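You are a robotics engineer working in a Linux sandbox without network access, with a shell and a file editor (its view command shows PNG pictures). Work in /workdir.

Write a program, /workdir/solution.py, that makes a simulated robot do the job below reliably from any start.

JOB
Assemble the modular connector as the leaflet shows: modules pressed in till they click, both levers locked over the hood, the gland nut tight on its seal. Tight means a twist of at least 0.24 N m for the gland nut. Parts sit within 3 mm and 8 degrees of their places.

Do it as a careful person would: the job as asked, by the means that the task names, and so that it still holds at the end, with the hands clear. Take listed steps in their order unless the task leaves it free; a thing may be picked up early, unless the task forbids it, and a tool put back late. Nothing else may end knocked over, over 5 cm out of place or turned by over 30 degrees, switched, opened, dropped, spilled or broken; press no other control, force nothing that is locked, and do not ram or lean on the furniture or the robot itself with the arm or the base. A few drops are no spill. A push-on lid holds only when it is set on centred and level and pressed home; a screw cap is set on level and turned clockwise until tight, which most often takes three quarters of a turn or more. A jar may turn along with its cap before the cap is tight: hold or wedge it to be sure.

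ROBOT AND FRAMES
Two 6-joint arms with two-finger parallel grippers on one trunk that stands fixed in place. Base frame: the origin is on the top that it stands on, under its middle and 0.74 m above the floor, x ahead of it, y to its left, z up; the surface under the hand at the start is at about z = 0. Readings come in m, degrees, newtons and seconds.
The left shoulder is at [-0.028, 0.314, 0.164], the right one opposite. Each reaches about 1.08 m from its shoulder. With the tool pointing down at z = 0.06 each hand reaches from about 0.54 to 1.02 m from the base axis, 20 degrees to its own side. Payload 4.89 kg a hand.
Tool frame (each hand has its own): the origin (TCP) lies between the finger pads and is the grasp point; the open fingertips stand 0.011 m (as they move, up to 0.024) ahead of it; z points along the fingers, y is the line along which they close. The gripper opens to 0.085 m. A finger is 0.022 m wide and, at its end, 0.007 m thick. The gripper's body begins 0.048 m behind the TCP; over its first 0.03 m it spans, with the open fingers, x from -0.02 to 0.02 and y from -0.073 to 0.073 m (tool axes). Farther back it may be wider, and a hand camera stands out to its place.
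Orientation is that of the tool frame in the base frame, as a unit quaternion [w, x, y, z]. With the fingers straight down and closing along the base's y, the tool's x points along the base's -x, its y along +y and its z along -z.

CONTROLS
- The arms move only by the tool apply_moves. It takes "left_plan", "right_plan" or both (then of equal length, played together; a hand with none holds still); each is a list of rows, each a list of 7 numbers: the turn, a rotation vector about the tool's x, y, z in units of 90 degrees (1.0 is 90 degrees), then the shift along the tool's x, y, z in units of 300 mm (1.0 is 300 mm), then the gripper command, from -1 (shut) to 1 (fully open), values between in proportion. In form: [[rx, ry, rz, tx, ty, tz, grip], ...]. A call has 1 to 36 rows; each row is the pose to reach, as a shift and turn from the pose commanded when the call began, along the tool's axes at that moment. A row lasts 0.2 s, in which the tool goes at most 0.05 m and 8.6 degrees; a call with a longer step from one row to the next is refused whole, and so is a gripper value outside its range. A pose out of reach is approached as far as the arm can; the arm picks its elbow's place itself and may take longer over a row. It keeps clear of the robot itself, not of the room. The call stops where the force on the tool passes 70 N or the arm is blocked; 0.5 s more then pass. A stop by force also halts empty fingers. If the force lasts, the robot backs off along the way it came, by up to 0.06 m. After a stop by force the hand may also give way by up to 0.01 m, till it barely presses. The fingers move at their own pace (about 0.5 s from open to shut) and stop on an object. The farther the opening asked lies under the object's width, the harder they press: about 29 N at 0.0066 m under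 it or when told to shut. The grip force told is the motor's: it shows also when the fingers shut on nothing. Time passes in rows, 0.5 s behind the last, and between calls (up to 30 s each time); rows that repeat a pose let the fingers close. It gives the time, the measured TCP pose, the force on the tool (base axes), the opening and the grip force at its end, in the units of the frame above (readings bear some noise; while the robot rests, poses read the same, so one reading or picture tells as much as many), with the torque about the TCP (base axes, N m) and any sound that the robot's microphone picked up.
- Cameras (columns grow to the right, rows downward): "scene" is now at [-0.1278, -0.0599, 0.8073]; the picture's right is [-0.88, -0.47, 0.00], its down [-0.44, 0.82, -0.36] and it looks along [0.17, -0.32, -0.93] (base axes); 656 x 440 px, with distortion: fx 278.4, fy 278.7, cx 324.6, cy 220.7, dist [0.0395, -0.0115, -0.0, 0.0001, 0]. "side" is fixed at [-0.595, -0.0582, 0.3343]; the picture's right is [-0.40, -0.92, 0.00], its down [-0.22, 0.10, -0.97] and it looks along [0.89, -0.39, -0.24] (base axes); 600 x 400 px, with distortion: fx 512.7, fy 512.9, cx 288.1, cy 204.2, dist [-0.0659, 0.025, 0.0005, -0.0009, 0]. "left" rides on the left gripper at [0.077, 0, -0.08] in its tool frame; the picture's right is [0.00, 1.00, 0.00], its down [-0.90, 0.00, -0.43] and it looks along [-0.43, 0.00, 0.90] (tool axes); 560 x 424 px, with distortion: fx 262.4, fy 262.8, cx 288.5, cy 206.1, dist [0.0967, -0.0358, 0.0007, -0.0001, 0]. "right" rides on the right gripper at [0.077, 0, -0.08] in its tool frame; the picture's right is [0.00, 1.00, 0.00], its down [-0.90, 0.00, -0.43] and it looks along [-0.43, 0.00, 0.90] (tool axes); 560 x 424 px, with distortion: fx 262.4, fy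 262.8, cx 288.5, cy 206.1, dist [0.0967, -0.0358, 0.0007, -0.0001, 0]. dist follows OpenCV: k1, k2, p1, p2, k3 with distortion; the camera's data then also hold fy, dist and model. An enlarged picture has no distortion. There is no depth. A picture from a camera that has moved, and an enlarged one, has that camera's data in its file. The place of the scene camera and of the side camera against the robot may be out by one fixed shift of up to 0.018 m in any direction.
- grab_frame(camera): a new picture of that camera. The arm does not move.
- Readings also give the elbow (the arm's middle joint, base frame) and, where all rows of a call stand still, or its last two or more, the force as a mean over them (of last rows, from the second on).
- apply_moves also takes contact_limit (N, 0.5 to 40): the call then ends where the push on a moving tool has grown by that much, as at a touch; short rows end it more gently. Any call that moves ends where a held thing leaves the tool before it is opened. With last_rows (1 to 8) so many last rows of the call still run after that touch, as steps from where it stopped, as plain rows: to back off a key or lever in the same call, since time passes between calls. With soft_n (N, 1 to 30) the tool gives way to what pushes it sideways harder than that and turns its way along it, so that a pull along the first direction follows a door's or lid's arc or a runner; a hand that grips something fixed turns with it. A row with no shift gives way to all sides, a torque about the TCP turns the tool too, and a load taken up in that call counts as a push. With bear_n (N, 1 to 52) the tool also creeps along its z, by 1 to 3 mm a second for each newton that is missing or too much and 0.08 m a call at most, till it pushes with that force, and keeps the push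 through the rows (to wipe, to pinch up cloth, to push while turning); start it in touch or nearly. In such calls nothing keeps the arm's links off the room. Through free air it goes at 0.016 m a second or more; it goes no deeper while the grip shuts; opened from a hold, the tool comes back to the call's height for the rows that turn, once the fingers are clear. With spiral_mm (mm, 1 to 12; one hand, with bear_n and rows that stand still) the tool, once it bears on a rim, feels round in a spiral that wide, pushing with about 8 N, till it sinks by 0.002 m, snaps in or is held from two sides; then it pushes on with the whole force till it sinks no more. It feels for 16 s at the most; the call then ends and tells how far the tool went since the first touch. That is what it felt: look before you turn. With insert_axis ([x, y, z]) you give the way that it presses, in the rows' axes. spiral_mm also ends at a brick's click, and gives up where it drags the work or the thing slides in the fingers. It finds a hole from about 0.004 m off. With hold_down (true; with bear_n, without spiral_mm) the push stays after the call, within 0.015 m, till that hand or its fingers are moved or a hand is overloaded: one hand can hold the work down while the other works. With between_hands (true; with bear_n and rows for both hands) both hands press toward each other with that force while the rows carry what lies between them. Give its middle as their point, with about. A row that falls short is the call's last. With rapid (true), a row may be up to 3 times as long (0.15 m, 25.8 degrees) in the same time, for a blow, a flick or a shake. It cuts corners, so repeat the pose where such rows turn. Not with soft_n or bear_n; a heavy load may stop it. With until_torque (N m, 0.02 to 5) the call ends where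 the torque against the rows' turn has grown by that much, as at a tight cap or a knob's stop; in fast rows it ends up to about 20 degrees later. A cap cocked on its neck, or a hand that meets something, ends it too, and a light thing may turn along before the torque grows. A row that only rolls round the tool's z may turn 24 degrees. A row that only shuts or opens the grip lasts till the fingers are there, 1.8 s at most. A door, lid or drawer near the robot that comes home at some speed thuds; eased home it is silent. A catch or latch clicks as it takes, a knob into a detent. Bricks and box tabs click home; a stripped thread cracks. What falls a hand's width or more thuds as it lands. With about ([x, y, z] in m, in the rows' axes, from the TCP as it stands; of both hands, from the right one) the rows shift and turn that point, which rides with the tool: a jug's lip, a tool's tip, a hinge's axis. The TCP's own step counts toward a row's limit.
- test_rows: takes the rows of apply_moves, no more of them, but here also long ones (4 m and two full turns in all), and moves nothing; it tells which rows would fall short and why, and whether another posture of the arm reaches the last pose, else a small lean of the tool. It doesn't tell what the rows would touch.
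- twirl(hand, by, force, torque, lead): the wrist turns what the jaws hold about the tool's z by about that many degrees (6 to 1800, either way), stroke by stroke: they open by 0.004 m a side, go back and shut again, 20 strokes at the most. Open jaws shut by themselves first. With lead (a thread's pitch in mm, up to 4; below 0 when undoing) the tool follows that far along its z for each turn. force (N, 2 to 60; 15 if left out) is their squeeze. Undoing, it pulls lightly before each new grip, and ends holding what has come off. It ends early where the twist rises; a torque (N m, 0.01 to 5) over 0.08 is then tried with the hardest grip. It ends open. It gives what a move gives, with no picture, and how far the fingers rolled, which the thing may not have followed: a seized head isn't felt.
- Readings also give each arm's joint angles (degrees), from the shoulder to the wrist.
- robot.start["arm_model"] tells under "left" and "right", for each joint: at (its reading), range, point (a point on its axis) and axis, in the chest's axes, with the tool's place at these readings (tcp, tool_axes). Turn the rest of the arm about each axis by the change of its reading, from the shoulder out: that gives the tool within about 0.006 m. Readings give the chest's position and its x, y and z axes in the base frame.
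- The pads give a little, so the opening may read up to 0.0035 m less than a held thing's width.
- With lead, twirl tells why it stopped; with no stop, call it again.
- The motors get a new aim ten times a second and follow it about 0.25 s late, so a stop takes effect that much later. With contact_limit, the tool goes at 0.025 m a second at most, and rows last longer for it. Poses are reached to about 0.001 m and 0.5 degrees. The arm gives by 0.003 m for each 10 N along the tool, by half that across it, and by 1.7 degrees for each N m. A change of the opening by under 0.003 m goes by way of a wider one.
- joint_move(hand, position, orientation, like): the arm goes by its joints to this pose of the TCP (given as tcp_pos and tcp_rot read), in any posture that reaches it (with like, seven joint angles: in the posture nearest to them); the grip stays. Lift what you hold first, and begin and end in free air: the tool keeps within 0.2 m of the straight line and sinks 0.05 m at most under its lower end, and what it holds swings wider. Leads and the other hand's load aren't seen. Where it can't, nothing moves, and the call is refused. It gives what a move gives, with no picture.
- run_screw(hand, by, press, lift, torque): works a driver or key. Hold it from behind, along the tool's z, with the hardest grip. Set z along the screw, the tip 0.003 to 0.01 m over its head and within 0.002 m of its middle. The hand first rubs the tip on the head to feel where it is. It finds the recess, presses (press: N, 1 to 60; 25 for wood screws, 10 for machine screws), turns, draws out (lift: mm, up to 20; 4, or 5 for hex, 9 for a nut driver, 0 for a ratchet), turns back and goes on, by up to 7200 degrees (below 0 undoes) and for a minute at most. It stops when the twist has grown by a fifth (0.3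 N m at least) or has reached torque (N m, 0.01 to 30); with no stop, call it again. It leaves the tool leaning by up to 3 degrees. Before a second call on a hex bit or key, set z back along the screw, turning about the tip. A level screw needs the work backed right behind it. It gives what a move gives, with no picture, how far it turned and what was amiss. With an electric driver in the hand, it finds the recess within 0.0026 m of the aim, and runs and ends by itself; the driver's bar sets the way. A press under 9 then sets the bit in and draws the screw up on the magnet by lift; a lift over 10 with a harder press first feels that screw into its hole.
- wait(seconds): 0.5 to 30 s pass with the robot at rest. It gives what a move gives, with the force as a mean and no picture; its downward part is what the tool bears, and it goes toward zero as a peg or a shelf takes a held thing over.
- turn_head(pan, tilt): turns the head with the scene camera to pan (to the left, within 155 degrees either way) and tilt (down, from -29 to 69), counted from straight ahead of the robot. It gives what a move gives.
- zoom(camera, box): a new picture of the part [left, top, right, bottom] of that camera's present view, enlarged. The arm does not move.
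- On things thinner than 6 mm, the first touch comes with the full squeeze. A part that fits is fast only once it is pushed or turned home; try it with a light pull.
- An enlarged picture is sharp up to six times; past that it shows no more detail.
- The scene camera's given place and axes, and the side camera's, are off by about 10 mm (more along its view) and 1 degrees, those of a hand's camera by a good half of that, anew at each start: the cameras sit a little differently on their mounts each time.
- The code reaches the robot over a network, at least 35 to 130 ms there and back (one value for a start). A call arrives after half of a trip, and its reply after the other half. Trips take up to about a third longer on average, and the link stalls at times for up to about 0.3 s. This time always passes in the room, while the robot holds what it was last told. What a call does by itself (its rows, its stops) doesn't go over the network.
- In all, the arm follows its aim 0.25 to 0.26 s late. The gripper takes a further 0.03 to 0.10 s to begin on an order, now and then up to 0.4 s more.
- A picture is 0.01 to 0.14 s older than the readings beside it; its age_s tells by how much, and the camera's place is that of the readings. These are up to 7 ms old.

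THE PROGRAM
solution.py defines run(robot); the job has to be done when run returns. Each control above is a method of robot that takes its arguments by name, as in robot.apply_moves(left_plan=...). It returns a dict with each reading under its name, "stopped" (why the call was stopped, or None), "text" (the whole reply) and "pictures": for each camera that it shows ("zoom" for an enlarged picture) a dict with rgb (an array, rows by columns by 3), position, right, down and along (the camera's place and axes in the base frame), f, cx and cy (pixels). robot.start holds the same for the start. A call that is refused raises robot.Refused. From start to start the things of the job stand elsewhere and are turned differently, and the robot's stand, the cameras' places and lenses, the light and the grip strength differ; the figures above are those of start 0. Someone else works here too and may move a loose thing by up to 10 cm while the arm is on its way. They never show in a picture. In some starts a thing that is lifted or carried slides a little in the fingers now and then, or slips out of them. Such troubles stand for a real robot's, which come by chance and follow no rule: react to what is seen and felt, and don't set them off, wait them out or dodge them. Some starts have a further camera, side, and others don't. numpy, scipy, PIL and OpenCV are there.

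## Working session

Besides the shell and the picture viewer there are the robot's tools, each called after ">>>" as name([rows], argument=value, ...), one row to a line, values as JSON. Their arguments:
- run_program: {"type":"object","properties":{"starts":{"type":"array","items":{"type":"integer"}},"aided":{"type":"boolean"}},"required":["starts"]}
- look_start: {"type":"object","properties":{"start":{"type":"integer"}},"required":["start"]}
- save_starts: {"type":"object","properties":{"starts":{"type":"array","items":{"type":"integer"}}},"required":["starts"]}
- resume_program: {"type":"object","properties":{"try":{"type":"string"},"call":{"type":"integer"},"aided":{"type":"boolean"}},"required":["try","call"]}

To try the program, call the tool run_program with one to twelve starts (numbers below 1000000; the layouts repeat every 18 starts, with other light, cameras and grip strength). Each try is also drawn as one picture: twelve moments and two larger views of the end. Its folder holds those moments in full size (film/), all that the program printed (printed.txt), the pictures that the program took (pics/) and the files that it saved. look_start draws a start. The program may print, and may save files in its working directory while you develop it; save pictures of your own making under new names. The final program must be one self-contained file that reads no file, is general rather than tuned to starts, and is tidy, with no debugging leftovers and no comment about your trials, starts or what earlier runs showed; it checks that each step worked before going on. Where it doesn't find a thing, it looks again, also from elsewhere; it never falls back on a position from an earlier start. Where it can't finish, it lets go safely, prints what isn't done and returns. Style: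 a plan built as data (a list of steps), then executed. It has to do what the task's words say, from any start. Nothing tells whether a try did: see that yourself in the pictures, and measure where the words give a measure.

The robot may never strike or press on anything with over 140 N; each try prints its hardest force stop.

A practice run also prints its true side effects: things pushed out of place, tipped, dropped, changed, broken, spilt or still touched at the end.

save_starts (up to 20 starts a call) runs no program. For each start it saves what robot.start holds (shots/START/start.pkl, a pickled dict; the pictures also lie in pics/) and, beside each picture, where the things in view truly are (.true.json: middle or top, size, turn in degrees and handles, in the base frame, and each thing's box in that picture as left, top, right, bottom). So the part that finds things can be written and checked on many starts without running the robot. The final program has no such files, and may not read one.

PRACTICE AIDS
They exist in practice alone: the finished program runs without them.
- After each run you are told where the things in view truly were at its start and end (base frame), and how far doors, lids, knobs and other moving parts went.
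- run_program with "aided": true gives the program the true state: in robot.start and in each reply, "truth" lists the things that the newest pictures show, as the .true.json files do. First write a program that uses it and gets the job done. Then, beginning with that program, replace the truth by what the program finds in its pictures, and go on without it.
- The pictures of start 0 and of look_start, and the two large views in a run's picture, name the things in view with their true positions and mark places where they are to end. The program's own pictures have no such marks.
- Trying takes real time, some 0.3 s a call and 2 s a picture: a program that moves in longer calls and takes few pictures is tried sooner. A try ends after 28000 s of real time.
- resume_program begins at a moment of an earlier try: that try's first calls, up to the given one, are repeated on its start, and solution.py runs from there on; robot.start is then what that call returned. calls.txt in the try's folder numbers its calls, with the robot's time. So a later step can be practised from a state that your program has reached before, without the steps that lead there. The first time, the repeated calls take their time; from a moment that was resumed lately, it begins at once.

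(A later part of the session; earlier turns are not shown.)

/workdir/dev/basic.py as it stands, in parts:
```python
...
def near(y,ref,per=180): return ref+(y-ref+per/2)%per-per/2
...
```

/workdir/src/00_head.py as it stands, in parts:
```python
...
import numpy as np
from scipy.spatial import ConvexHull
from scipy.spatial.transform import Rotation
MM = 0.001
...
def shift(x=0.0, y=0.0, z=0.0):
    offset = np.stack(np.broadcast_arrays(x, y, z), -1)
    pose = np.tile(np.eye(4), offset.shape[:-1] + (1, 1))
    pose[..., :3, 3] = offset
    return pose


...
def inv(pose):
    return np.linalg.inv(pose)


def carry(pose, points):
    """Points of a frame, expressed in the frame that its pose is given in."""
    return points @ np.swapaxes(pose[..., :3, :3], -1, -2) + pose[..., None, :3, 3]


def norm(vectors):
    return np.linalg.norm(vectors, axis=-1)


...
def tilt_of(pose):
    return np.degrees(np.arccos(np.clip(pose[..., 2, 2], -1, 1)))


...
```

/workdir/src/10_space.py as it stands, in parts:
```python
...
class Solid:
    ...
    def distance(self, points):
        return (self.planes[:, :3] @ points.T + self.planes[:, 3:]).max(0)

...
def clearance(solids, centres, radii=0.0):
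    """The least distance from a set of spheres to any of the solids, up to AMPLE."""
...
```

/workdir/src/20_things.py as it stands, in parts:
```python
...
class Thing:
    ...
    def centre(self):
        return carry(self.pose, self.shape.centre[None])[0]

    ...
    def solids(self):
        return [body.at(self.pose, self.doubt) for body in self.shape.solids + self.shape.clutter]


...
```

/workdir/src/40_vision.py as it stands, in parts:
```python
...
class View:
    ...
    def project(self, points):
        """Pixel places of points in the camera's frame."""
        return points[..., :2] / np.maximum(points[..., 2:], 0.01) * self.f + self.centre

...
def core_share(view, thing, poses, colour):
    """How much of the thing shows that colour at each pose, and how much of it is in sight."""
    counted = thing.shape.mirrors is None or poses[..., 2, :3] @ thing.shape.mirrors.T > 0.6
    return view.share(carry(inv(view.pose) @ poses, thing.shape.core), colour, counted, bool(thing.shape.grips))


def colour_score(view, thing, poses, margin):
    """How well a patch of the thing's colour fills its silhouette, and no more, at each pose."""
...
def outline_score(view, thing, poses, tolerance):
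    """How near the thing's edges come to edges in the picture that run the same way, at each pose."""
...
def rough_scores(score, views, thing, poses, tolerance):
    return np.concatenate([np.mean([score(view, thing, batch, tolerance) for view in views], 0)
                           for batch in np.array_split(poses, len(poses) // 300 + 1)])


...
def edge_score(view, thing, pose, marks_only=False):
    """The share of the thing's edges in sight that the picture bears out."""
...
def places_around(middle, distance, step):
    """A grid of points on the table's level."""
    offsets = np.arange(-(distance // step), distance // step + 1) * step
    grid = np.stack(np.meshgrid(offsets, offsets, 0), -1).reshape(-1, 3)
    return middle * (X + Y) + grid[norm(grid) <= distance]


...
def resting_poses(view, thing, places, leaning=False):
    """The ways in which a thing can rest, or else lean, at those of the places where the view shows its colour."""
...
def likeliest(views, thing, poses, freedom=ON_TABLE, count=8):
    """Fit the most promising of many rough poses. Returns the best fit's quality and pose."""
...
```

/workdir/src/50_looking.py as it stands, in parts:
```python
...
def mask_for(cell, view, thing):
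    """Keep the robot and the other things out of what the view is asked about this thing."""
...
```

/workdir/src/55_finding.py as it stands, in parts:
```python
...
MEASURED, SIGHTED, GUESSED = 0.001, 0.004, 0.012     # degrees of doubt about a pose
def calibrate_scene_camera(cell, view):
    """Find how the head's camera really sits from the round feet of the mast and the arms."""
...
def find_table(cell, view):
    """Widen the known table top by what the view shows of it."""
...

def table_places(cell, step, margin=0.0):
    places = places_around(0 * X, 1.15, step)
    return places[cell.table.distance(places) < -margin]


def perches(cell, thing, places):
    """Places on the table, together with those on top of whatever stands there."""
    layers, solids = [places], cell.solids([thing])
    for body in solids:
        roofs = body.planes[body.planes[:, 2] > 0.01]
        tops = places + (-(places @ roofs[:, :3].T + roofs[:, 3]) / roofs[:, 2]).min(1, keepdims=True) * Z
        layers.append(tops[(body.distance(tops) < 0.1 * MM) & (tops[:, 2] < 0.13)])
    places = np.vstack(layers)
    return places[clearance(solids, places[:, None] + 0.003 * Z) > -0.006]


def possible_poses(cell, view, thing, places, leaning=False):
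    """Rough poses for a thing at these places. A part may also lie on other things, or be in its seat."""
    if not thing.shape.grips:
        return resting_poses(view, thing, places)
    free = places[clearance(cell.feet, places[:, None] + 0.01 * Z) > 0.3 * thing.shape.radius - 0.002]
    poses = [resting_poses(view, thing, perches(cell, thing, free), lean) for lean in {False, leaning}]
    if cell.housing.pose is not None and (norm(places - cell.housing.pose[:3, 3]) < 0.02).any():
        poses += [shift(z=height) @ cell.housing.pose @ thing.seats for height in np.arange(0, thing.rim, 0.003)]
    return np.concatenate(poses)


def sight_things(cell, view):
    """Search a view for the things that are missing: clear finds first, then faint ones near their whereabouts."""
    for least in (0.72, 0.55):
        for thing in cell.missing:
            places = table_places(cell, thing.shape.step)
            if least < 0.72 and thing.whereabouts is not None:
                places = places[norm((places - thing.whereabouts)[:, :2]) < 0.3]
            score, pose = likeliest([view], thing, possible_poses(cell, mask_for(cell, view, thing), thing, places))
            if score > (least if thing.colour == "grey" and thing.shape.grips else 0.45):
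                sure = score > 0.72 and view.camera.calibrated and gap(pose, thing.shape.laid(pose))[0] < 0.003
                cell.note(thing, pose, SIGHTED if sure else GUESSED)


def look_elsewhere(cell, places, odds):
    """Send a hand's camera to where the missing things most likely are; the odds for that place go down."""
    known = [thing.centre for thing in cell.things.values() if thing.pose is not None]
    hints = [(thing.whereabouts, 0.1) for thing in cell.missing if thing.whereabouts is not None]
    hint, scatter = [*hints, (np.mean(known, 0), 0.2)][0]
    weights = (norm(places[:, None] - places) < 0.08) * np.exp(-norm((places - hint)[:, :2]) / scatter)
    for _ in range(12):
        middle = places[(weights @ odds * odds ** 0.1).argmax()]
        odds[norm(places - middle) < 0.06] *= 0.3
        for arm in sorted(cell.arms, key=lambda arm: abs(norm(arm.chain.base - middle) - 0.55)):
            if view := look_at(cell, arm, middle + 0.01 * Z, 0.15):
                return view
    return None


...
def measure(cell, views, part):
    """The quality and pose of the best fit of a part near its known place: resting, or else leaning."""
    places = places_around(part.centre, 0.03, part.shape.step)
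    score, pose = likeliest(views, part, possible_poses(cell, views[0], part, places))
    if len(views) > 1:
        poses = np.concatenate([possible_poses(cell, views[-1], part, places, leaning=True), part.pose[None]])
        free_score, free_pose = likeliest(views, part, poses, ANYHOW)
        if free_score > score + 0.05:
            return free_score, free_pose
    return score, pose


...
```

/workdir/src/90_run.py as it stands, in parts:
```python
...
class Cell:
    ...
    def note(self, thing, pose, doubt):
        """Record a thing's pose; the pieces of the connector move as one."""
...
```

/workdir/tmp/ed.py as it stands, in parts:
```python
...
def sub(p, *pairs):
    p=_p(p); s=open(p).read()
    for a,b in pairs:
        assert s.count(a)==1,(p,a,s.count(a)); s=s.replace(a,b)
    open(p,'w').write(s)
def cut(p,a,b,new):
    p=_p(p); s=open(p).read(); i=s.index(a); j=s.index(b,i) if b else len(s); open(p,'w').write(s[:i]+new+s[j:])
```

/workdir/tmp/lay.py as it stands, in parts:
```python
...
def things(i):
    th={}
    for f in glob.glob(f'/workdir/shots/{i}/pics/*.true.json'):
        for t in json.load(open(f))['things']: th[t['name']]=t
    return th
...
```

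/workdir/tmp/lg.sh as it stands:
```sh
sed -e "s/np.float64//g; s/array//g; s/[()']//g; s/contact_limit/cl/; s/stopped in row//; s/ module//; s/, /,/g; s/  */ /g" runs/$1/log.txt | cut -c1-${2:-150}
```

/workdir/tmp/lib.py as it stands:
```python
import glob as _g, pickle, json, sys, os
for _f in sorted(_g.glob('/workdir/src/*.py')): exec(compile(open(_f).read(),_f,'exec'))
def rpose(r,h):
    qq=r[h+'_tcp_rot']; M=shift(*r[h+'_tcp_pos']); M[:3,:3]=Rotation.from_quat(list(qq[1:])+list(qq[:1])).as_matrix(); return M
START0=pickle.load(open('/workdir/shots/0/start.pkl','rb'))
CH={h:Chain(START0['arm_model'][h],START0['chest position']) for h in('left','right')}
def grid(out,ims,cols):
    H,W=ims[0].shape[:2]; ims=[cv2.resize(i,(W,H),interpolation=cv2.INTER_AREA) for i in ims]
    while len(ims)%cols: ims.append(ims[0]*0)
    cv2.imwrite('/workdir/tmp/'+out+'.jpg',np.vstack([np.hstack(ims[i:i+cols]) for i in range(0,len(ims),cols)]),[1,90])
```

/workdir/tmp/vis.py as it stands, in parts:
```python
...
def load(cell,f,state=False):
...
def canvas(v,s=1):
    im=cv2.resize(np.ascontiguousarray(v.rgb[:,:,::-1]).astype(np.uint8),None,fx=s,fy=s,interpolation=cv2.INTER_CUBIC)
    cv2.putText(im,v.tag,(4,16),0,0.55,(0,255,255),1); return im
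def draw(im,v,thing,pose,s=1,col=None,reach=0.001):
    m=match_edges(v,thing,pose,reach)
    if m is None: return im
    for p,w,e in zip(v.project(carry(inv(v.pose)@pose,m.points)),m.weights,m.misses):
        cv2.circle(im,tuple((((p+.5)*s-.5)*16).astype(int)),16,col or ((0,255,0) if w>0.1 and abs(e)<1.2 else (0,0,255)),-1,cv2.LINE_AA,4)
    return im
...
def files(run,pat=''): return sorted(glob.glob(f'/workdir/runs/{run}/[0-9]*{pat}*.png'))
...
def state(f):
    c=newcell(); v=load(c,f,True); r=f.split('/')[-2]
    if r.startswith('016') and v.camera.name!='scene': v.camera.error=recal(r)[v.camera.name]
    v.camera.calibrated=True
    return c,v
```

```bash
cd /workdir/tmp; export OMP_NUM_THREADS=1; dmesg 2>/dev/null | tail -5; cat > nn.py <<'E'
from vis import *
import resource
for f in sys.argv[1:]:
    c,v=state(f); c.camera.calibrated=False; c.camera.error=np.zeros(6)
    calibrate_scene_camera(c,v)
    for t in c.things.values(): t.pose=None
    find_table(c,v); sight_things(c,v)
    n=c.things['nut']; P=possible_poses(c,mask_for(c,v,n),n,table_places(c,n.shape.step))
    s,p=likeliest([v],n,P)
    print(v.tag,[t.name for t in c.missing],len(P),'%.2f'%s,p is not None and (p[:3,3],tilt_of(p),'edge %.2f'%edge_score(v,n,p),'col',colour_score(v,n,p[None],0.003),core_share(v,n,p,'grey')), len(table_places(c,0.02,-0.1)),resource.getrusage(0).ru_maxrss//1024,'MB')
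E
python3 nn.py /workdir/runs/025_start103/010_scene.png /workdir/runs/025_start100/01*_scene.png; ls /workdir/runs/025_start*/*look_el*png | cut -d/ -f4 | uniq -c
```

```text
start103/010_scene ['nut'] 120060 0.48 (array([0.17, 0.19, 0.02]), np.float64(89.99999999999999), 'edge 0.55', 'col', array([0.88]), (np.float64(1.0), np.float64(1.0))) 3157 511 MB
     14 025_start100
      2 025_start103
      8 025_start106
      1 025_start109
      4 025_start117Traceback (most recent call last):
  File "/workdir/tmp/nn.py", line 4, in <module>
    c,v=state(f); c.camera.calibrated=False; c.camera.error=np.zeros(6)
        ~~~~~^^^
  File "/workdir/tmp/vis.py", line 60, in state
    c=newcell(); v=load(c,f,True); r=f.split('/')[-2]
                   ~~~~^^^^^^^^^^
  File "/workdir/tmp/vis.py", line 12, in load
    d=pickle.load(open(f[:-4]+'.pkl','rb')); cell.readings.update(d['read'])
                  ~~~~^^^^^^^^^^^^^^^^^^^^
FileNotFoundError: [Errno 2] No such file or directory: '/workdir/runs/025_start100/01*_scene.pkl'
```

```bash
cd /workdir/tmp; export OMP_NUM_THREADS=1; cat > nn.py <<'E'
from vis import *
import resource
IMS=[]
for f,xy in ((files('025_start103','scene')[0],(0.09,0.117)),(files('025_start100','scene')[0],(-0.035,0.249))):
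    c,v=state(f); c.camera.calibrated=False; c.camera.error=np.zeros(6)
    calibrate_scene_camera(c,v)
    for t in c.things.values(): t.pose=None
    find_table(c,v); sight_things(c,v)
    n=c.things['nut']; P=possible_poses(c,mask_for(c,v,n),n,places_around(np.r_[xy,0],0.04,n.shape.step))
    s,p=likeliest([v],n,P)
    print(v.tag,[t.name for t in c.missing],len(P),'%.2f'%s,p is not None and (p[:3,3],tilt_of(p),'edge %.2f'%edge_score(v,n,p),'col',colour_score(v,n,p[None],0.003),core_share(v,n,p,'grey')),outline_score(v,n,p[None],0.004))
    P=possible_poses(c,v,n,table_places(c,n.shape.step)); sc=rough_scores(colour_score,[v],n,P,n.shape.step); near=norm(P[:,:3,3]-p[:3,3])<0.004
    print(len(P),near.sum(),sc.max(),sc[near].max(),(sc>sc[near].max()).sum())
    im=draw(canvas(v,4),v,n,p,4); u=(v.project(carry(inv(v.pose),p[None,:3,3]))[0]*4).astype(int); IMS.append(im[u[1]-250:u[1]+250,u[0]-250:u[0]+250])
    IMS.append(cv2.cvtColor(np.uint8(v.taken*100+(v.cover<9)*100),cv2.COLOR_GRAY2BGR))
grid('a',IMS,2)
E
python3 nn.py
```

```text
start103/010_scene ['nut'] 6997 0.70 (array([0.08, 0.12, 0.  ]), np.float64(1.2074182697257333e-06), 'edge 0.70', 'col', array([0.71]), (np.float64(1.0), np.float64(1.0))) [0.72]
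120060 24 1.0 0.725067138671875 2011
start100/009_scene ['nut'] 6466 0.74 (array([-0.03,  0.25,  0.  ]), np.float64(0.0), 'edge 0.76', 'col', array([0.7]), (np.float64(1.0), np.float64(1.0))) [0.75]
120060 29 1.0 0.7808817318507603 980
```

View /workdir/tmp/a.jpg

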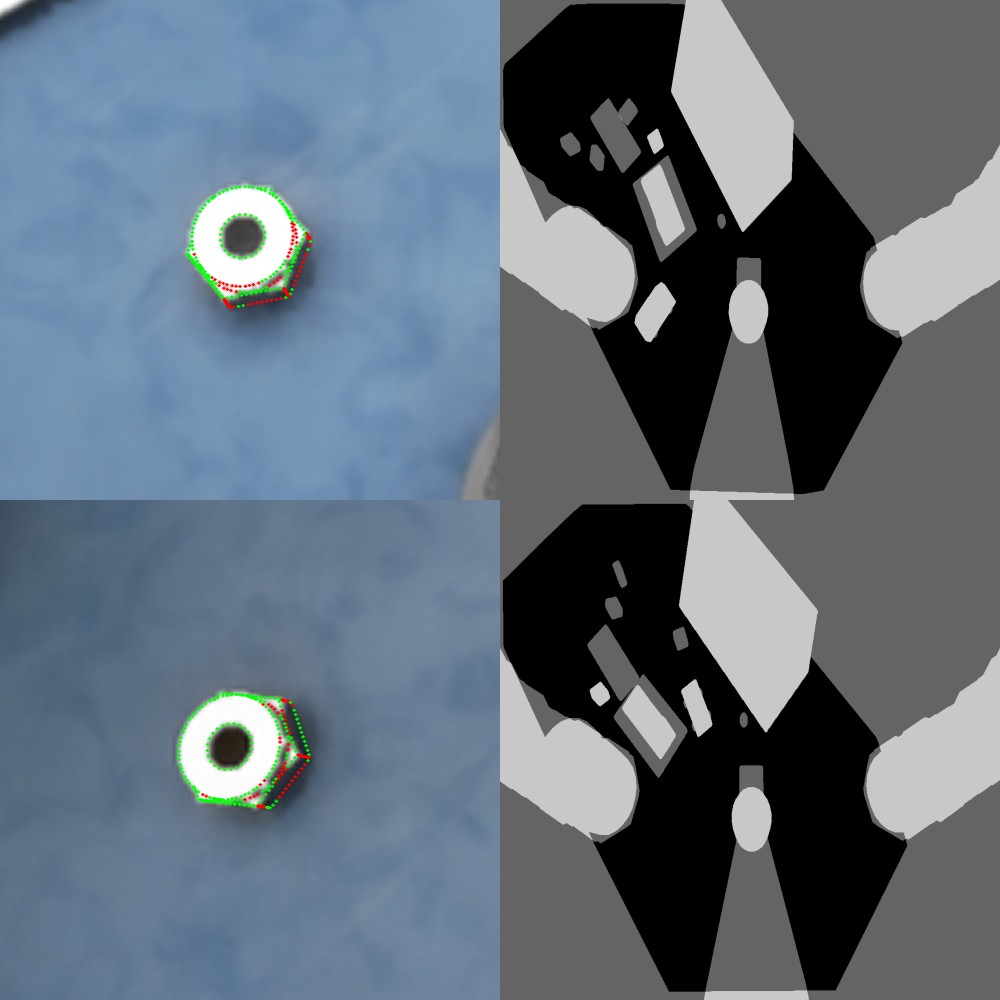

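```bash
cd /workdir; cat src/60_handling.py; cat tmp/ed.py
```

```text
# ---------------------------------------------------------------- taking and moving parts

STEEPEST = 66     # how far from straight down the tool may point to take or leave a part


@dataclass
class Take:
    """One way to pick up a part."""
    cost: float
    arm: Arm
    grip: Grip
    twin: np.ndarray
    hold: np.ndarray
    opening: float
    room: float
    goal: np.ndarray = None     # where the part goes: its seat, or its pose on the table

    def tool(self, part_pose):
        return part_pose @ self.twin @ self.hold


def crowding(room):
    return np.clip(1 - room / 0.025, 0, 1)


def slant_of(tools):
    return 180 - tilt_of(tools)


def over_the_table(tools, width):
    """Whether the tool points well down, closes about level, and keeps the pinching fingers off the table."""
    fingers, askew = finger_spheres(width), abs(tools[..., 2, 1])
    lowest = (carry(tools, fingers[:, :3])[..., 2] - fingers[:, 3]).min(-1)
    return (slant_of(tools) < STEEPEST) & (askew < askew.min() + 0.15) & (lowest > 0.002)


def takes(arm, part, pose, grip, holds, flaws=(0,)):
    """The ways in which the arm can get these holds of a part at that pose."""
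    twins = part.shape.twins
    tools = (pose @ twins)[:, None] @ holds
    pairs = np.argwhere(over_the_table(tools, grip.width))
    tools = tools[tuple(pairs.T)]
    found = []
    for margin, cost in ((0.024, 0), (0.011, 0.6)) if len(pairs) else ():
        room = arm.room_for(tools, grip.width + margin, [part])
        costs = cost + crowding(room) + (slant_of(tools) / 60) ** 2 + arm.effort(tools)
        found += [Take(costs[k] + flaws[j], arm, grip, twins[i], holds[j], grip.width + margin, room[k])
                  for k, (i, j) in enumerate(pairs) if room[k] > 0]
    return found


def direct_takes(cell, part, pose):
    """The ways to bring a part from that pose straight to its seat, the best first."""
    grip = part.shape.grips[0]
    flips = HALF_TURNS if len(part.seats) == 1 else HALF_TURNS[:1]
    found = []
    for arm, hold in itertools.product(cell.arms, shift(x=part.aside) @ flips @ grip.hold()):
        tools = cell.housing.pose @ part.seats @ hold
        room = arm.room_for(tools, grip.width + 0.016, cell.assembly + [part])
        room[arm.chain.stance(tools)[:, 1] < 0.28] = -1
        if room.max() > 0:
            for take in takes(arm, part, pose, grip, hold[None]):
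                take.cost += 2 * crowding(room.max())
                take.goal, take.room = part.seats[room.argmax()], min(take.room, room.max() + 0.012)
                found.append(take)
    return sorted(found, key=lambda take: take.cost)


def rest_for(shape, hold):
    """The most upright way to rest in which a hold can leave a part, if there is one."""
    for poses in (rest @ shape.twins for rest in shape.rests):
        slants = slant_of(poses @ hold) + 180 * (abs((poses @ hold)[:, 2, 1]) > 0.2)
        if slants.min() < STEEPEST:
            return shape.laid(poses[slants.argmin()])
    return None


@cache
def sound_holds(shape):
    """For each grip, and each lean about the line between the fingers: the holds that bite well, and their flaws."""
    sheet = np.array([(x, 0, z) for x in range(-30, 31) for z in range(-30, 31)]) * MM
    offsets = shift(*np.array([(x, 0, z) for x in range(-6, 7) for z in range(-4, 9)]).T * 0.0015)
    found = []
    for rank, grip in enumerate(shape.grips):
        under, over = (carry(grip.frame, sheet + (grip.width / 2 + y * MM) * Y) for y in (-0.3, 0.6))
        face = under[(clearance(shape.solids, under[:, None]) < 0) & (clearance(shape.solids, over[:, None]) > 0)]
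        tip = np.array([0, grip.width / 2, fingertip(grip.width), 0])
        hand = np.vstack([LINK_SPHERES[4] + [0, 0, 0, 0.005], finger_spheres(grip.width + 0.011),
                          *[beads([-12.5, 1, z], [12.5, 1, z], 0, 9) + tip for z in range(1, -30, -3)]])
        for lean in range(-180, 180, 10):
            if (rest := rest_for(shape, grip.hold(lean))) is None:
                continue
            holds = grip.hold(lean) @ offsets
            x, _, z = np.moveaxis(carry(inv(holds), face) - tip[:3], -1, 0)
            bite = np.array([norm(face[pad].std(0)) if pad.any() else 0 for pad in (abs(x) < 0.01) & (z < -0.001)])
            flaws = 0.3 * rank + 400 * (0.0055 - bite).clip(0) + 20 * norm(offsets[:, :3, 3])
            sound = ((bite > 0.002) & over_the_table(rest @ holds, grip.width)
                     & (clearance(shape.solids + shape.clutter, carry(holds, hand[:, :3]), hand[:, 3]) > 0))
            if order := [k for k in np.argsort(flaws) if sound[k]]:
                found.append((grip, holds[order], flaws[order]))
    return found


def leaning_takes(cell, part, pose, upright_only=False):
    """The best way to pick up a part for each arm, grip and lean."""
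    for grip, holds, flaws in sound_holds(part.shape):
        usable = np.flatnonzero(over_the_table((pose @ part.shape.twins)[:, None] @ holds, grip.width).any(0))
        if len(usable) and not (upright_only and slant_of(holds[0]) > 55):
            few = usable[np.unique(np.geomspace(1, len(usable), 6).round().astype(int) - 1)]
            for arm in cell.arms:
                yield from sorted(takes(arm, part, pose, grip, holds[few], flaws[few]), key=lambda take: take.cost)[:1]


def free_spots(cell, part, slanting):
    """Clear places on the table, the handiest first; for a slanting tool, near by and far from all tall things."""
    spots = table_places(cell, 0.015, margin=0.07) + 0.005 * Z
    feet = [foot.at(shift(), 0.035) for foot in cell.feet]
    room = clearance(cell.solids([part]) + feet, spots[:, None], norm(part.shape.corners[:, :2]).max())
    air = clearance(cell.things["leaflet"].solids() + feet, spots[:, None], 0.2)
    costs = 0.5 * norm(spots - cell.housing.centre) - 8 * room
    costs += norm(spots - part.whereabouts) - 3 * air if slanting else norm(spots - 0.25 * X)
    spots, costs = spots[room > 0.015], costs[room > 0.015]
    while len(spots):
        spot = spots[costs.argmin()]
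        yield shift(*spot[:2])
        away = norm(spots - spot)
        spots, costs = spots[away > 0.05], (costs + 0.1 * ramp(away, 0.25, 0))[away > 0.05]


def places_for(cell, part, take, rest):
    """Poses on the table in which a take can leave the part, the handiest first."""
    for spot in itertools.islice(free_spots(cell, part, slanting=slant_of(take.hold) > 25), 40):
        goals = spot @ turn(Z, np.arange(0, 360, 15)) @ rest
        room = take.arm.room_for(goals @ take.hold, take.opening, [part])
        order = np.argsort(crowding(room) + take.arm.effort(goals @ take.hold))
        yield from goals[order[room[order] > 0.008]][:4 if tilt_of(rest) < 30 else None]


def handy(cell, part, pose):
    """Whether a part can be fitted from that pose or, if it lies, be stood up from it."""
    if tilt_of(pose) < 30:
        return any(take.room > 0.012 for take in direct_takes(cell, part, pose))
    return any(True for take in leaning_takes(cell, part, pose, upright_only=True) if take.room > 0.012
               for _ in places_for(cell, part, take, shift()))


def moving_take(cell, part, ways):
    """One of the ways to take a part, with a handy place for it, or at least a more upright or a more open one."""
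    options, tried = [], set()
    for take in ways:
        if (rest := rest_for(part.shape, take.hold)) is not None:
            cost = take.cost + (slant_of(rest @ take.hold) / 60) ** 2 + tilt_of(rest) / 15
            options += [(cost, take, rest, True)] * int(tilt_of(rest) < 120) + [(cost + 4, take, rest, False)]
    for _, take, rest, choosy in sorted(options, key=lambda option: option[0]):
        if take.arm.load or approachable(take.arm, take.tool(part.pose)):
            goals = places_for(cell, part, take, rest)
            if choosy:
                goals = (goal for goal in untried(goals, tried) if handy(cell, part, goal))
            for take.goal in itertools.islice(goals, 8):
                if approachable(take.arm, take.goal @ take.hold):
                    return take
    return None


def untried(poses, tried):
    for pose in poses:
        if (key := tuple(pose.round(3).flat)) not in tried:
            tried.add(key)
            yield pose


def approachable(arm, *tools):
    return all(arm.can_travel(way_in(tool)[0]) for tool in tools)


def pick(cell, part, take):
    arm = take.arm
    arm.opening = take.opening
    arm.travel(way_in(take.tool(part.pose))[0])
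    confirm(cell, glance(cell, arm, part.centre), part)
    way = way_in(take.tool(part.pose))
    arm.glide(way[1])
    if arm.glide(way[3], way[4], contact_limit=6):
        raise arm.held_up(f"the fingers met something on the way to the {part.name}")
    arm.set_opening(0)
    if arm.width > take.grip.width + 0.002:
        arm.play([arm.aim] * 3)
    if not -0.005 < arm.width - take.grip.width < 0.002:
        arm.set_opening(take.opening)
        raise arm.held_up(f"the fingers did not close squarely on the {part.name}")
    arm.load, arm.hold, part.pose = part, take.hold, None
    arm.rise()


def set_down(cell, part, take):
    arm = take.arm
    arm.travel(way_in(take.goal @ arm.hold)[0])
    if check_load(cell, arm):
        if gap(arm.hold, take.hold)[1] > 12:
            raise Setback(f"the {part.name} has swung round in the fingers")
        view = mask_for(cell, hand_view(cell, arm, take.goal[:3, 3], 0.12), cell.housing)
        bare, in_sight = view.share(carry(inv(view.pose), places_around(take.goal[:3, 3], 0.045, 0.005)), "table")
        if (1 - bare) * in_sight > 0.1:
            raise arm.held_up(f"the place for the {part.name} is not clear")
    way = way_in(take.goal @ arm.hold)
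    arm.glide(way[3], shift(z=-0.003) @ way[4], contact_limit=3)
    pose = arm.pose @ inv(arm.hold)
    arm.release(take.opening - take.grip.width)
    cell.note(part, part.shape.laid(pose), SIGHTED)
    arm.rise()


def locate(cell, part):
    if part.pose is not None:
        inspect(cell, part)
    if part.pose is None:
        raise Setback(f"the {part.name} is not where it was")


def move(cell, part):
    """Put a part in a better place, or else take away a loose neighbour that is in the way of the fingers."""
    loose = [thing for thing in cell.things.values()
             if thing.shape.grips and thing.pose is not None and thing.fitted is None
             and norm(thing.centre - part.centre) < thing.shape.radius + part.shape.radius + 0.035]
    for thing in sorted(loose, key=lambda thing: norm(thing.centre - part.centre)):
        if thing is not part:
            locate(cell, thing)
        if take := moving_take(cell, thing, leaning_takes(cell, thing, thing.pose)):
            pick(cell, thing, take)
            set_down(cell, thing, take)
            return
    raise Setback(f"there is no way to move the {part.name}")


def bring_in_reach(cell, part):
    """Move and stand up a part until it can go straight to its seat; returns that way to take it."""
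    for _ in range(6):
        locate(cell, part)
        for take in direct_takes(cell, part, part.pose)[:12]:
            if approachable(take.arm, take.tool(part.pose), cell.housing.pose @ take.goal @ take.hold):
                return take
        move(cell, part)
    raise Setback(f"the {part.name} could not be brought within reach")


def fetch(cell, part, base):
    """Bring a part over its seat on the base. Returns the arm that holds it and the seat's pose."""
    take = bring_in_reach(cell, part)
    arm = take.arm
    pick(cell, part, take)
    arm.travel(way_in(cell.housing.pose @ take.goal @ arm.hold)[0])
    if not check_load(cell, arm) or gap(arm.hold, take.hold)[1] > 12:
        raise Setback(f"the {part.name} has slid in the fingers")
    confirm(cell, glance(cell, arm, base.centre), base)
    return arm, cell.housing.pose @ take.goal
import os; os.chdir('/workdir')
import glob
def _p(p): return glob.glob('src/%s*'%p)[0] if p[0].isdigit() else p
def sub(p, *pairs):
    p=_p(p); s=open(p).read()
    for a,b in pairs:
        assert s.count(a)==1,(p,a,s.count(a)); s=s.replace(a,b)
    open(p,'w').write(s)
def cut(p,a,b,new):
    p=_p(p); s=open(p).read(); i=s.index(a); j=s.index(b,i) if b else len(s); open(p,'w').write(s[:i]+new+s[j:])
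```

```bash
cd /workdir; cat src/70_steps.py src/90_run.py
```

```text
# ---------------------------------------------------------------- the steps of the job

TIGHT = 0.38     # N m on the nut: the 0.24 that is asked for, and a margin for the sensor's noise
NUT_HOME = 0.103     # the height at which it then stands


def go_over(cell, tools, opening, landmark):
    """Have a hand above one of these poses, given in the housing's frame. Returns the arm and that pose."""
    arm = cell.working_arm
    distances, angles = gap(arm.pose, cell.housing.pose @ tools)
    if distances.min() < 0.03:
        return arm, cell.housing.pose @ tools[angles.argmin()]
    options = [(crowding(room) + arm.effort(cell.housing.pose @ tool), arm, tool) for arm in cell.arms
               for room, tool in zip(arm.room_for(cell.housing.pose @ tools, opening, cell.assembly), tools) if room > 0]
    for _, arm, tool in sorted(options, key=lambda option: option[0]):
        if approachable(arm, cell.housing.pose @ tool):
            arm.opening = OPEN
            arm.travel(way_in(cell.housing.pose @ tool)[0])
            confirm(cell, glance(cell, arm, landmark.centre), landmark)
            return arm, cell.housing.pose @ tool
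    raise Setback("the connector cannot be reached")


def prepare(cell, name):
    part = cell.things[name]
    if part.fitted is None and (part.pose is None or tilt_of(part.pose) > 30 or not direct_takes(cell, part, part.pose)):
        bring_in_reach(cell, part)


def put_in_place(cell, part, base, force=0):
    """Fetch a part, lower it into its seat on the base, push it down and let go."""
    arm, seat = fetch(cell, part, base)
    tool = seat @ arm.hold
    above = shift(z=part.rim + 0.002) @ tool
    arm.glide(shift(z=0.012) @ above)
    if not arm.glide(above, contact_limit=5):
        arm.trim(above)
    arm.bear(5, 6 + round(part.rim / 0.003))
    if (arm.pose - tool)[2, 3] > part.slack:
        arm.bear(8, 3, spiral_mm=3)
    if (arm.pose - tool)[2, 3] > part.slack:
        raise Setback(f"the {part.name} did not go down into its place")
    if force:
        arm.bear(force, 10)
    arm.release()
    part.fitted = inv(cell.housing.pose) @ seat
    cell.note(part, seat, MEASURED)
    return arm


def not_fitted(part, trouble):
    part.fitted = None
    return Setback(f"the {part.name} {trouble}")


def check_seated(cell, arm, part, base):
    """Rise, and see that the part sits where it belongs on its base."""
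    arm.rise()
    view = glance(cell, arm, base.centre)
    confirm(cell, view, base)
    pose = fit([mask_for(cell, view, part)], part, part.pose, ON_TABLE / 10, 0.003)
    if edge_score(view, part, pose) < 0.45 or gap(pose, part.pose)[0] > 0.002:
        raise not_fitted(part, "does not sit in its place")


def push_home(cell, part, base, forces):
    """Push on a part's top with shut fingers, harder if need be, and check by its height that it is home."""
    on_top = Grip(part.shape.grips[0].yaw, 0, part.shape.corners[:, 2].max())
    pushes = part.fitted @ shift(x=part.aside) @ part.shape.twins @ on_top.hold()
    arm, tool = go_over(cell, pushes, 0, base)
    arm.glide(shift(z=0.025) @ tool)
    arm.set_opening(0)
    arm.glide(shift(z=0.001) @ tool, contact_limit=8)
    for force in forces:
        arm.bear(force, 8)
        if (proud := (arm.pose - tool)[2, 3]) < 0.001:
            break
    arm.rise()
    if abs(proud) > 0.002:
        raise not_fitted(part, "is not home")


def fit_module(cell, name):
    part = cell.things[name]
    if part.fitted is None:
        put_in_place(cell, part, cell.housing, force=25)
    push_home(cell, part, cell.housing, forces=(25, 45))


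def fit_hood(cell, name):
    part = cell.things[name]
    if part.fitted is None:
        check_seated(cell, put_in_place(cell, part, cell.housing), part, cell.housing)


def lever_stroke(roll):
    """Tool poses, in the housing's frame, in which shut fingers lift a lever's handle along its arc.

    The track, in mm, is that of the fingertips' inner edge. The tool leans outward so as to wedge
    under the handle, and may roll to one side to keep the arm clear.
    """
    track = [(84, 90), (84, 65), (84, 40), (82, 17), (78, 17), (75.5, 17.5)]
    for angle in np.arange(4, 51, 3):
        overlap, bearing = 9 - 0.1 * angle, np.radians(2.5 + angle)
        track.append((30.9 + 46 * np.cos(bearing) - 0.26 * overlap, 23.2 + 46 * np.sin(bearing) - 0.97 * overlap))
    x, z = np.array(track + [(56, 56), (53, 56)]).T * MM
    lean = np.minimum(7.5 * np.arange(len(x)), 15)
    return shift(x, 0, z + 0.1 * MM * abs(roll)) @ turn(Y, lean) @ turn(X, roll) @ shift(0.011, 0, fingertip(0)) @ DOWN


def lock_lever(cell, side):
    options = []
    for arm, roll, flip in itertools.product(cell.arms, range(-30, 31, 10), HALF_TURNS):
        stroke = HALF_TURNS[side] @ lever_stroke(roll) @ flip
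        room = arm.room_along(cell.housing.pose @ stroke, 0, cell.assembly)
        if room > 0:
            options.append((crowding(room) + abs(roll) / 30 + arm.effort(cell.housing.pose @ stroke[2]), arm, stroke))
    for _, arm, stroke in sorted(options, key=lambda option: option[0]):
        if arm.can_travel(cell.housing.pose @ stroke[0]):
            break
    else:
        raise Setback("a lever cannot be reached")
    arm.opening = OPEN
    arm.travel(cell.housing.pose @ stroke[0])
    confirm(cell, glance(cell, arm, cell.housing.centre), cell.housing)
    stroke = cell.housing.pose @ stroke
    arm.set_opening(0)
    arm.glide(stroke[2])
    if arm.glide(stroke[3], contact_limit=6):
        raise arm.held_up("the fingers met something beside the lever")
    stopped = arm.play(stroke[4:15], contact_limit=20) or arm.play(stroke[15:], contact_limit=7)
    left = gap(arm.pose, stroke[-1])[0]
    arm.glide(stroke[1], stroke[0])
    if not stopped or not 0.002 < left < 0.008:
        raise Setback("the lever did not stop in its locked place")


def fit_seal(cell, name):
    part, hood = cell.things[name], cell.things["hood"]
    if part.fitted is None:
        check_seated(cell, put_in_place(cell, part, hood), part, hood)


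def free_turn(cell, arm, tool, sign):
    """How far the open hand can turn one way about its axis."""
    angles = np.arange(0, 340, 10)
    stances = arm.chain.stance(tool @ turn(Z, sign * angles))
    stances[:, 5] = np.unwrap(stances[:, 5], period=360)
    blocked = np.flatnonzero(arm.room(stances, 0.046, cell.assembly) < 0.008)
    return angles[max(blocked[0] - 1, 0)] if len(blocked) else angles[-1]


def fit_nut(cell, name):
    """Set the nut on its thread and turn it, stroke by stroke, until the wrist feels the twist asked for."""
    part, hood = cell.things[name], cell.things["hood"]
    if part.fitted is None:
        put_in_place(cell, part, hood)
    arm, tool = go_over(cell, part.fitted @ NUT.twins @ NUT.grips[0].hold(depth=0.0095), 0.046, hood)
    back, forth = -free_turn(cell, arm, tool, -1), free_turn(cell, arm, tool, 1)
    angle, turned, twist = 0, 0, 0
    while twist < TIGHT and turned < 2000 and forth - back > 60:
        begin = angle - (angle - back) // 60 * 60
        arm.set_opening(0.046)
        arm.glide(tool @ turn(Z, angle))
        arm.play(tool @ turn(Z, angle + (begin - angle) * eased((angle - begin) / 8)))
        arm.trim(tool)
        arm.set_opening(0)
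        if not 0.026 < arm.width < 0.036:
            break
        stopped = arm.play(arm.aim @ turn(Z, np.arange(0, forth - begin, 6)), bear_n=5, until_torque=0.25)
        angle = begin + (yaw_of(inv(tool @ turn(Z, begin)) @ arm.aim) + 10) % 360 - 10
        while stopped and twist < TIGHT and angle < forth:
            arm.play(arm.aim @ turn(Z, [2, 4, 4, 4, 4]))
            angle, twist = angle + 4, arm.reading("moment")[2]
        turned += angle - begin
    arm.set_opening(0.046)
    if twist < TIGHT:
        raise not_fitted(part, "did not become tight")
    part.fitted = shift(z=NUT_HOME) @ turn(Z, yaw_of(part.fitted) - angle)
    push_home(cell, part, hood, forces=(5,))


def withdraw(cell, _=None):
    for arm in cell.arms:
        if arm.load is None and arm.opening < arm.width - 0.004:
            arm.release()
        arm.rise()
        higher = shift(z=np.array([0.02, 0.04, 0.06])) @ arm.aim
        if arm.pose[2, 3] < 0.2 and arm.room_along(higher, arm.width) > 0:
            arm.glide(higher[-1])


def empty_hands(cell, _=None):
    for arm in cell.arms:
        if part := arm.load:
            grip = min(part.shape.grips, key=lambda grip: abs(grip.width - arm.width))
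            take = moving_take(cell, part, [Take(0, arm, grip, shift(), arm.hold, grip.width + 0.02, 0)])
            if not take:
                raise Setback(f"there is no place to leave the {part.name}")
            set_down(cell, part, take)


def stand_clear(cell, _=None):
    for arm in cell.arms:
        arm.park()


# ---------------------------------------------------------------- the plan and its execution

class Cell:
    """The robot and what is known about its surroundings."""

    def __init__(self, robot):
        self.robot, self.readings = robot, dict(robot.start)
        self.things = things_of_the_job()
        self.housing = self.things["housing"]
        self.arms = [Arm(self, "left"), Arm(self, "right")]
        self.camera = Camera("scene", self.readings["pictures"]["scene"])
        self.feet = [MAST[0]] + [solid(ring(76, 0, 200)).at(shift(*arm.chain.base[:2])) for arm in self.arms]
        self.table = solid(ring(48, -1000, 1000))

    def call(self, control, **arguments):
        reply = getattr(self.robot, control)(**arguments)
        self.readings.update(reply)
        return reply

    def note(self, thing, pose, doubt):
        """Record a thing's pose; the pieces of the connector move as one."""
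        thing.pose, thing.doubt = pose, doubt
        if doubt < GUESSED:
            thing.whereabouts = thing.centre
        if thing in self.assembly:
            self.housing.pose = pose if thing is self.housing else pose @ inv(thing.fitted)
            for part in self.assembly[1:]:
                part.pose = self.housing.pose @ part.fitted

    @property
    def missing(self):
        return [thing for thing in self.things.values()
                if thing.pose is None and thing.fitted is None and all(arm.load is not thing for arm in self.arms)]

    @property
    def assembly(self):
        return [self.housing] + [thing for thing in self.things.values() if thing.fitted is not None]

    @property
    def working_arm(self):
        return min(self.arms, key=lambda arm: gap(arm.pose, self.housing.pose)[0])

    def solids(self, ignore=()):
        return [body for thing in self.things.values() if thing.pose is not None and thing not in ignore
                for body in thing.solids()]


MODULES = ["grey module", "orange module", "green module", "blue module"]

# Each step: what it achieves, the action that achieves it, and the action's argument.
PLAN = [
    ("all things found", survey, None),
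    *[(f"{name} upright and within reach", prepare, name) for name in MODULES + ["hood", "seal", "nut"]],
    *[(f"{name} clicked into its slot", fit_module, name) for name in MODULES],
    ("hood on the housing", fit_hood, "hood"),
    ("first lever locked", lock_lever, 0),
    ("second lever locked", lock_lever, 1),
    ("seal in the gland", fit_seal, "seal"),
    ("gland nut tight", fit_nut, "nut"),
    ("hands clear", stand_clear, None),
]
RECOVERY = [withdraw, empty_hands, survey]
SAFE_STOP = [withdraw, empty_hands, stand_clear]
ATTEMPTS = 10


def carry_out(cell, step):
    """Do one step, with a fresh look at everything after each setback. Returns whether it was achieved."""
    outcome, action, argument = step
    for attempt in range(ATTEMPTS):
        try:
            for remedy in RECOVERY if attempt else ():
                remedy(cell)
            if not (attempt and action in RECOVERY):
                action(cell, argument)
            print("done:", outcome)
            return True
        except (Setback, cell.robot.Refused) as trouble:
            print("setback:", trouble)
    return False


def run(robot):
    cell = Cell(robot)
    left = list(itertools.dropwhile(lambda step: carry_out(cell, step), PLAN))
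    for action in SAFE_STOP if left else ():
        try:
            action(cell)
        except (Setback, robot.Refused) as trouble:
            print("setback:", trouble)
    for outcome, _, _ in left:
        print("NOT DONE:", outcome)
```

```bash
cd /workdir/tmp; rm -rf src_bak3; cp -r ../src src_bak3; export OMP_NUM_THREADS=1; cat > e1.py <<'E'
from ed import *
sub('00',("import ConvexHull","import ConvexHull, KDTree"))
cut('55',"def table_places","def look_elsewhere",'''def table_places(cell, step, margin=0.0):
    return np.vstack([places[cell.table.distance(places) < -margin]
                      for places in np.array_split(places_around(0 * X, 1.15, step), 50)])


def perches(cell, thing, places):
    """The places on top of whatever stands at these places on the table."""
    layers = [places[:0]]
    for body in cell.solids([thing]):
        roofs = body.planes[body.planes[:, 2] > 0.01]
        under = places[norm(places - body.corners.mean(0)) < norm(np.ptp(body.corners, axis=0))]
        tops = under + (-(under @ roofs[:, :3].T + roofs[:, 3]) / roofs[:, 2]).min(1, keepdims=True) * Z
        layers.append(tops[(body.distance(tops) < 0.1 * MM) & (tops[:, 2] < 0.13)])
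    return np.vstack(layers)


def possible_poses(cell, view, thing, places, raised=(False, True), leaning=(False,)):
    """Rough poses for a thing at these places: on the table, or raised on other things or in its seat."""
    spots = np.vstack([perches(cell, thing, places) if up else places for up in raised])
    if thing.shape.grips:
        spots = spots[clearance(cell.feet, spots[:, None] + 0.01 * Z) > 0.3 * thing.shape.radius - 0.002]
        spots = spots[clearance(cell.solids([thing]), spots[:, None] + 0.003 * Z) > -0.006]
    poses = [resting_poses(view, thing, spots, lean) for lean in leaning]
    if any(raised) and cell.housing.pose is not None and (norm(places - cell.housing.pose[:3, 3]) < 0.02).any():
        poses += [shift(z=height) @ cell.housing.pose @ thing.seats for height in np.arange(0, thing.rim, 0.003)]
    return np.concatenate(poses)


def sight_things(cell, view):
    """Search a view for the things that are missing: clear finds first, then faint ones near their whereabouts."""
    for least, raised in itertools.product((0.72, 0.55), (False, True)):
        for thing in [thing for thing in cell.missing if thing.shape.grips or not raised]:
            places = table_places(cell, thing.shape.step)
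            if least < 0.72 and thing.whereabouts is not None:
                places = places[norm((places - thing.whereabouts)[:, :2]) < 0.3]
            poses = possible_poses(cell, mask_for(cell, view, thing), thing, places, [raised])
            score, pose = likeliest([view], thing, poses)
            if score > (least if thing.colour == "grey" and thing.shape.grips else 0.45):
                sure = score > 0.72 and view.camera.calibrated and not raised
                cell.note(thing, pose, SIGHTED if sure else GUESSED)


''')
sub('55',('''    weights = (norm(places[:, None] - places) < 0.08) * np.exp(-norm((places - hint)[:, :2]) / scatter)
''','''    nearness, surroundings = np.exp(-norm((places - hint)[:, :2]) / scatter), KDTree(places).query(places, 45)[1]
'''),("(weights @ odds * odds ** 0.1)","((nearness * odds)[surroundings].sum(1) * odds ** 0.1)"),
("places, leaning=True), part","places, leaning=(False, True)), part"))
E
python3 e1.py; cat > nn.py <<'E'
from vis import *
import resource
for f in sys.argv[1:]:
    c,v=state(f); c.camera.calibrated=False; c.camera.error=np.zeros(6); t0=time.time()
    calibrate_scene_camera(c,v)
    for t in c.things.values(): t.pose=None
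    find_table(c,v); sight_things(c,v)
    later=[g for g in files(f.split('/')[-2],'inspect')+files(f.split('/')[-2],'pick') if g>f]
    ref={}
    for g in sorted(later):
        for n,x in pickle.load(open(g[:-4]+'.pkl','rb'))['things'].items():
            if x[0] is not None and x[1]==MEASURED: ref.setdefault(n,carry(x[0],c.things[n].shape.centre[None])[0])
    print(v.tag,c.camera.calibrated,'missing',[t.name for t in c.missing],'guessed',[t.name for t in c.things.values() if t.pose is not None and t.doubt==GUESSED],'off',[(n,round(norm(c.things[n].centre-p)*1e3)) for n,p in ref.items() if c.things[n].pose is not None and norm(c.things[n].centre-p)>0.005],resource.getrusage(0).ru_maxrss//1024,'MB %.0fs'%(time.time()-t0),flush=True)
E
F=$(for d in ../runs/025_*; do ls $PWD/$d/*_scene.png | head -1; done); (python3 nn.py $(echo "$F" | head -6) & python3 nn.py $(echo "$F" | tail -6); wait)
```

```text
start100/009_scene True missing [] guessed ['leaflet', 'seal'] off [] 230 MB 6s
start101/010_scene True missing [] guessed [] off [] 281 MB 6s
start106/010_scene True missing ['seal'] guessed ['grey module', 'nut'] off [] 256 MB 17s
start102/010_scene True missing [] guessed [] off [] 289 MB 5s
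start107/011_scene True missing [] guessed [] off [] 278 MB 6s
start103/010_scene True missing [] guessed ['nut'] off [] 303 MB 10s
start108/010_scene True missing [] guessed ['blue module'] off [] 315 MB 7s
start104/010_scene True missing [] guessed [] off [] 310 MB 7s
start109/010_scene True missing [] guessed [] off [] 315 MB 7s
start105/009_scene True missing [] guessed [] off [] 316 MB 6s
start115/008_scene True missing [] guessed [] off [] 363 MB 6s
start117/010_scene True missing ['nut'] guessed [] off [] 363 MB 14s
```

```bash
cd /workdir; for s in 106 108; do bash tmp/lg.sh 025_start$s 170 | grep -n -B7 -A6 "squarely\|does not sit" | cut -c1-170; echo ----; done; grep -h "fit_nut" runs/025_*/log.txt; head -3 runs/025_start117/log.txt; head -5 runs/025_start106/log.txt
```

```text
14-done: blue upright and within reach
15-done: hood upright and within reach
16- inspect 101 seal [1.0] at [84.8 -7.5 10.5] tilt 0 yaw 2
17- pick 103 seal left tilt 40 room 0.002 w 0.016 open 0.04
18- confirm 106 seal [-0.2 -0.1] 1.00 at [84.6 -7.6 10.5] tilt 0 yaw 2
19- # 108 l {cl: 6} [0.0955,-0.0074,0.0275] F [0.9,-0.1,0.5] M [0.0,0.0,-0.01] w 0.0404 0.1 
20- HELD 110 the fingers did not w 0.0399 stance [49.0 44.3 5.0 27.6 29.7 43.6] [48.9,16.1,0.0,126.7,115.1,60.3,43.6]
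21:setback: the left arm was held up: the fingers did not close squarely on the seal
22- inspect 123 nut [0.92] at [-24.2 285.9 11.3] tilt 0 yaw 8
23-done: seal upright and within reach
24-done: nut upright and within reach
25- inspect 125 grey [0.84] at [180.0 76.5 21.0] tilt 0 yaw 46
26- pick 125 grey right tilt 0 room 0.017 w 0.03 open 0.054
27- confirm 127 grey [-0.2 -0.1] 1.00 at [179.8 76.3 21.0] tilt 0 yaw 46
----
21-done: blue upright and within reach
22-done: hood upright and within reach
23- inspect 83 seal [1.0] at [260.2 -583.1 10.5] tilt 0 yaw 17
24- pick 86 seal right tilt 10 room 0.027 w 0.016 open 0.04
25- confirm 88 seal [-0.3 0.1] 0.99 at [260.0 -583.0 10.5] tilt 0 yaw 16
26- # 90 r {cl: 6} [0.2615,-0.5808,0.028] F [-0.5,-0.2,-0.4] M [-0.02,0.03,0.0] w 0.0398 0.1 
27- HELD 92 the fingers did not w 0.04 stance [-77.4 23.3 10.2 7.6 6.6 41.1] [-77.5,-18.1,0.0,155.5,129.8,83.4,41.1]
28:setback: the right arm was held up: the fingers did not close squarely on the seal
29- inspect 105 blue [0.54,0.98] at [28.2 -263.3 24.8] tilt 17 yaw 94
30- inspect 107 seal [0.99] at [268.3 -660.9 10.5] tilt 0 yaw -9
31- pick 107 seal right tilt 0 room 0.043 w 0.016 open 0.04
32- confirm 109 seal [0.1 0.2] 1.00 at [268.4 -660.7 10.5] tilt 0 yaw -6
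33- # 111 r {cl: 6} [0.2682,-0.6609,0.0276] F [0.1,-0.9,0.0] M [0.0,0.03,0.01] w 0.0401 0.0 
34- load 116 seal True [0.8 -0.1 0.2] lean 0.0 at [89.9 -149.9 95.7] tilt 0 yaw 15
--
124- load 261 seal True [-3.0 0.6 2.9] lean 0.0 at [209.6 -291.9 157.9] tilt 0 yaw -45
125- confirm 262 hood [-0.5 0.1] 0.82 at [205.3 -289.8 77.0] tilt 0 yaw -44
126- # 264 l {cl: 5} [0.2024,-0.2883,0.1543] F [0.7,-0.7,-0.6] M [0.02,0.03,0.0] w 0.0159 35.8 
127- # 266 l {bear_n: 5} [0.2032,-0.2882,0.149] F [0.6,0.9,6.6] M [0.09,0.04,0.02] w 0.0159 35.4 
128- # 267 l {bear_n: 8,spiral_mm: 3} [0.2058,-0.2895,0.1385] F [0.0,-0.4,1.4] M [0.02,-0.02,-0.02] w 0.0155 35.7 3 left hand: it sank and bea 
129- = put_in_place [3.1 -1.5 -1.5]
130- confirm 270 hood [-0.2 0.4] 0.79 at [205.1 -289.3 77.1] tilt 0 yaw -44
131:setback: the seal does not sit in its place
132- inspect 283 seal [0.87,0.95] at [205.7 -289.7 113.3] tilt 172 yaw 21
133-done: seal in the gland
134- inspect 285 nut [0.93] at [300.9 -425.6 11.3] tilt 0 yaw 70
135- pick 285 nut left tilt 0 room 0.027 w 0.03 open 0.054
136- confirm 287 nut [-0.2 -0.1] 0.78 at [300.7 -425.7 11.3] tilt 0 yaw 70
137- # 289 l {cl: 6} [0.3012,-0.4253,0.0266] F [-1.2,0.3,0.1] M [0.03,-0.01,-0.02] w 0.0541 0.0 
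----
  = fit_nut [-120.0 120.0 1108.3 43.0]
  = fit_nut [-220.0 110.0 1109.9 44.0]
  = fit_nut [-50.0 290.0 1117.2 39.0]
  = fit_nut [-230.0 100.0 1105.4 42.0]
  = fit_nut [-50.0 280.0 1110.0 49.0]
  = fit_nut [-280.0 50.0 1110.5 41.0]
  = fit_nut [-280.0 50.0 1110.1 38.0]
  = fit_nut [-320.0 10.0 1110.0 45.0]
  = fit_nut [-190.0 50.0 1113.8 60.0]
  = fit_nut [-20.0 320.0 1110.6 45.0]
  inspect 48 nut [0.89] at [157.7 -523.9 11.3] tilt 0 yaw 45
done: all things found
done: grey module upright and within reach
  inspect 38 grey module [0.0] NONE true None
  inspect 40 nut [0.92] at [-24.6 285.6 11.3] tilt 0 yaw 10
done: all things found
  inspect 78 grey module [0.97] at [161.8 533.7 21.0] tilt 0 yaw 113
  pick 81 grey module left tilt 20 room 0.027 w 0.0146 open 0.039
```

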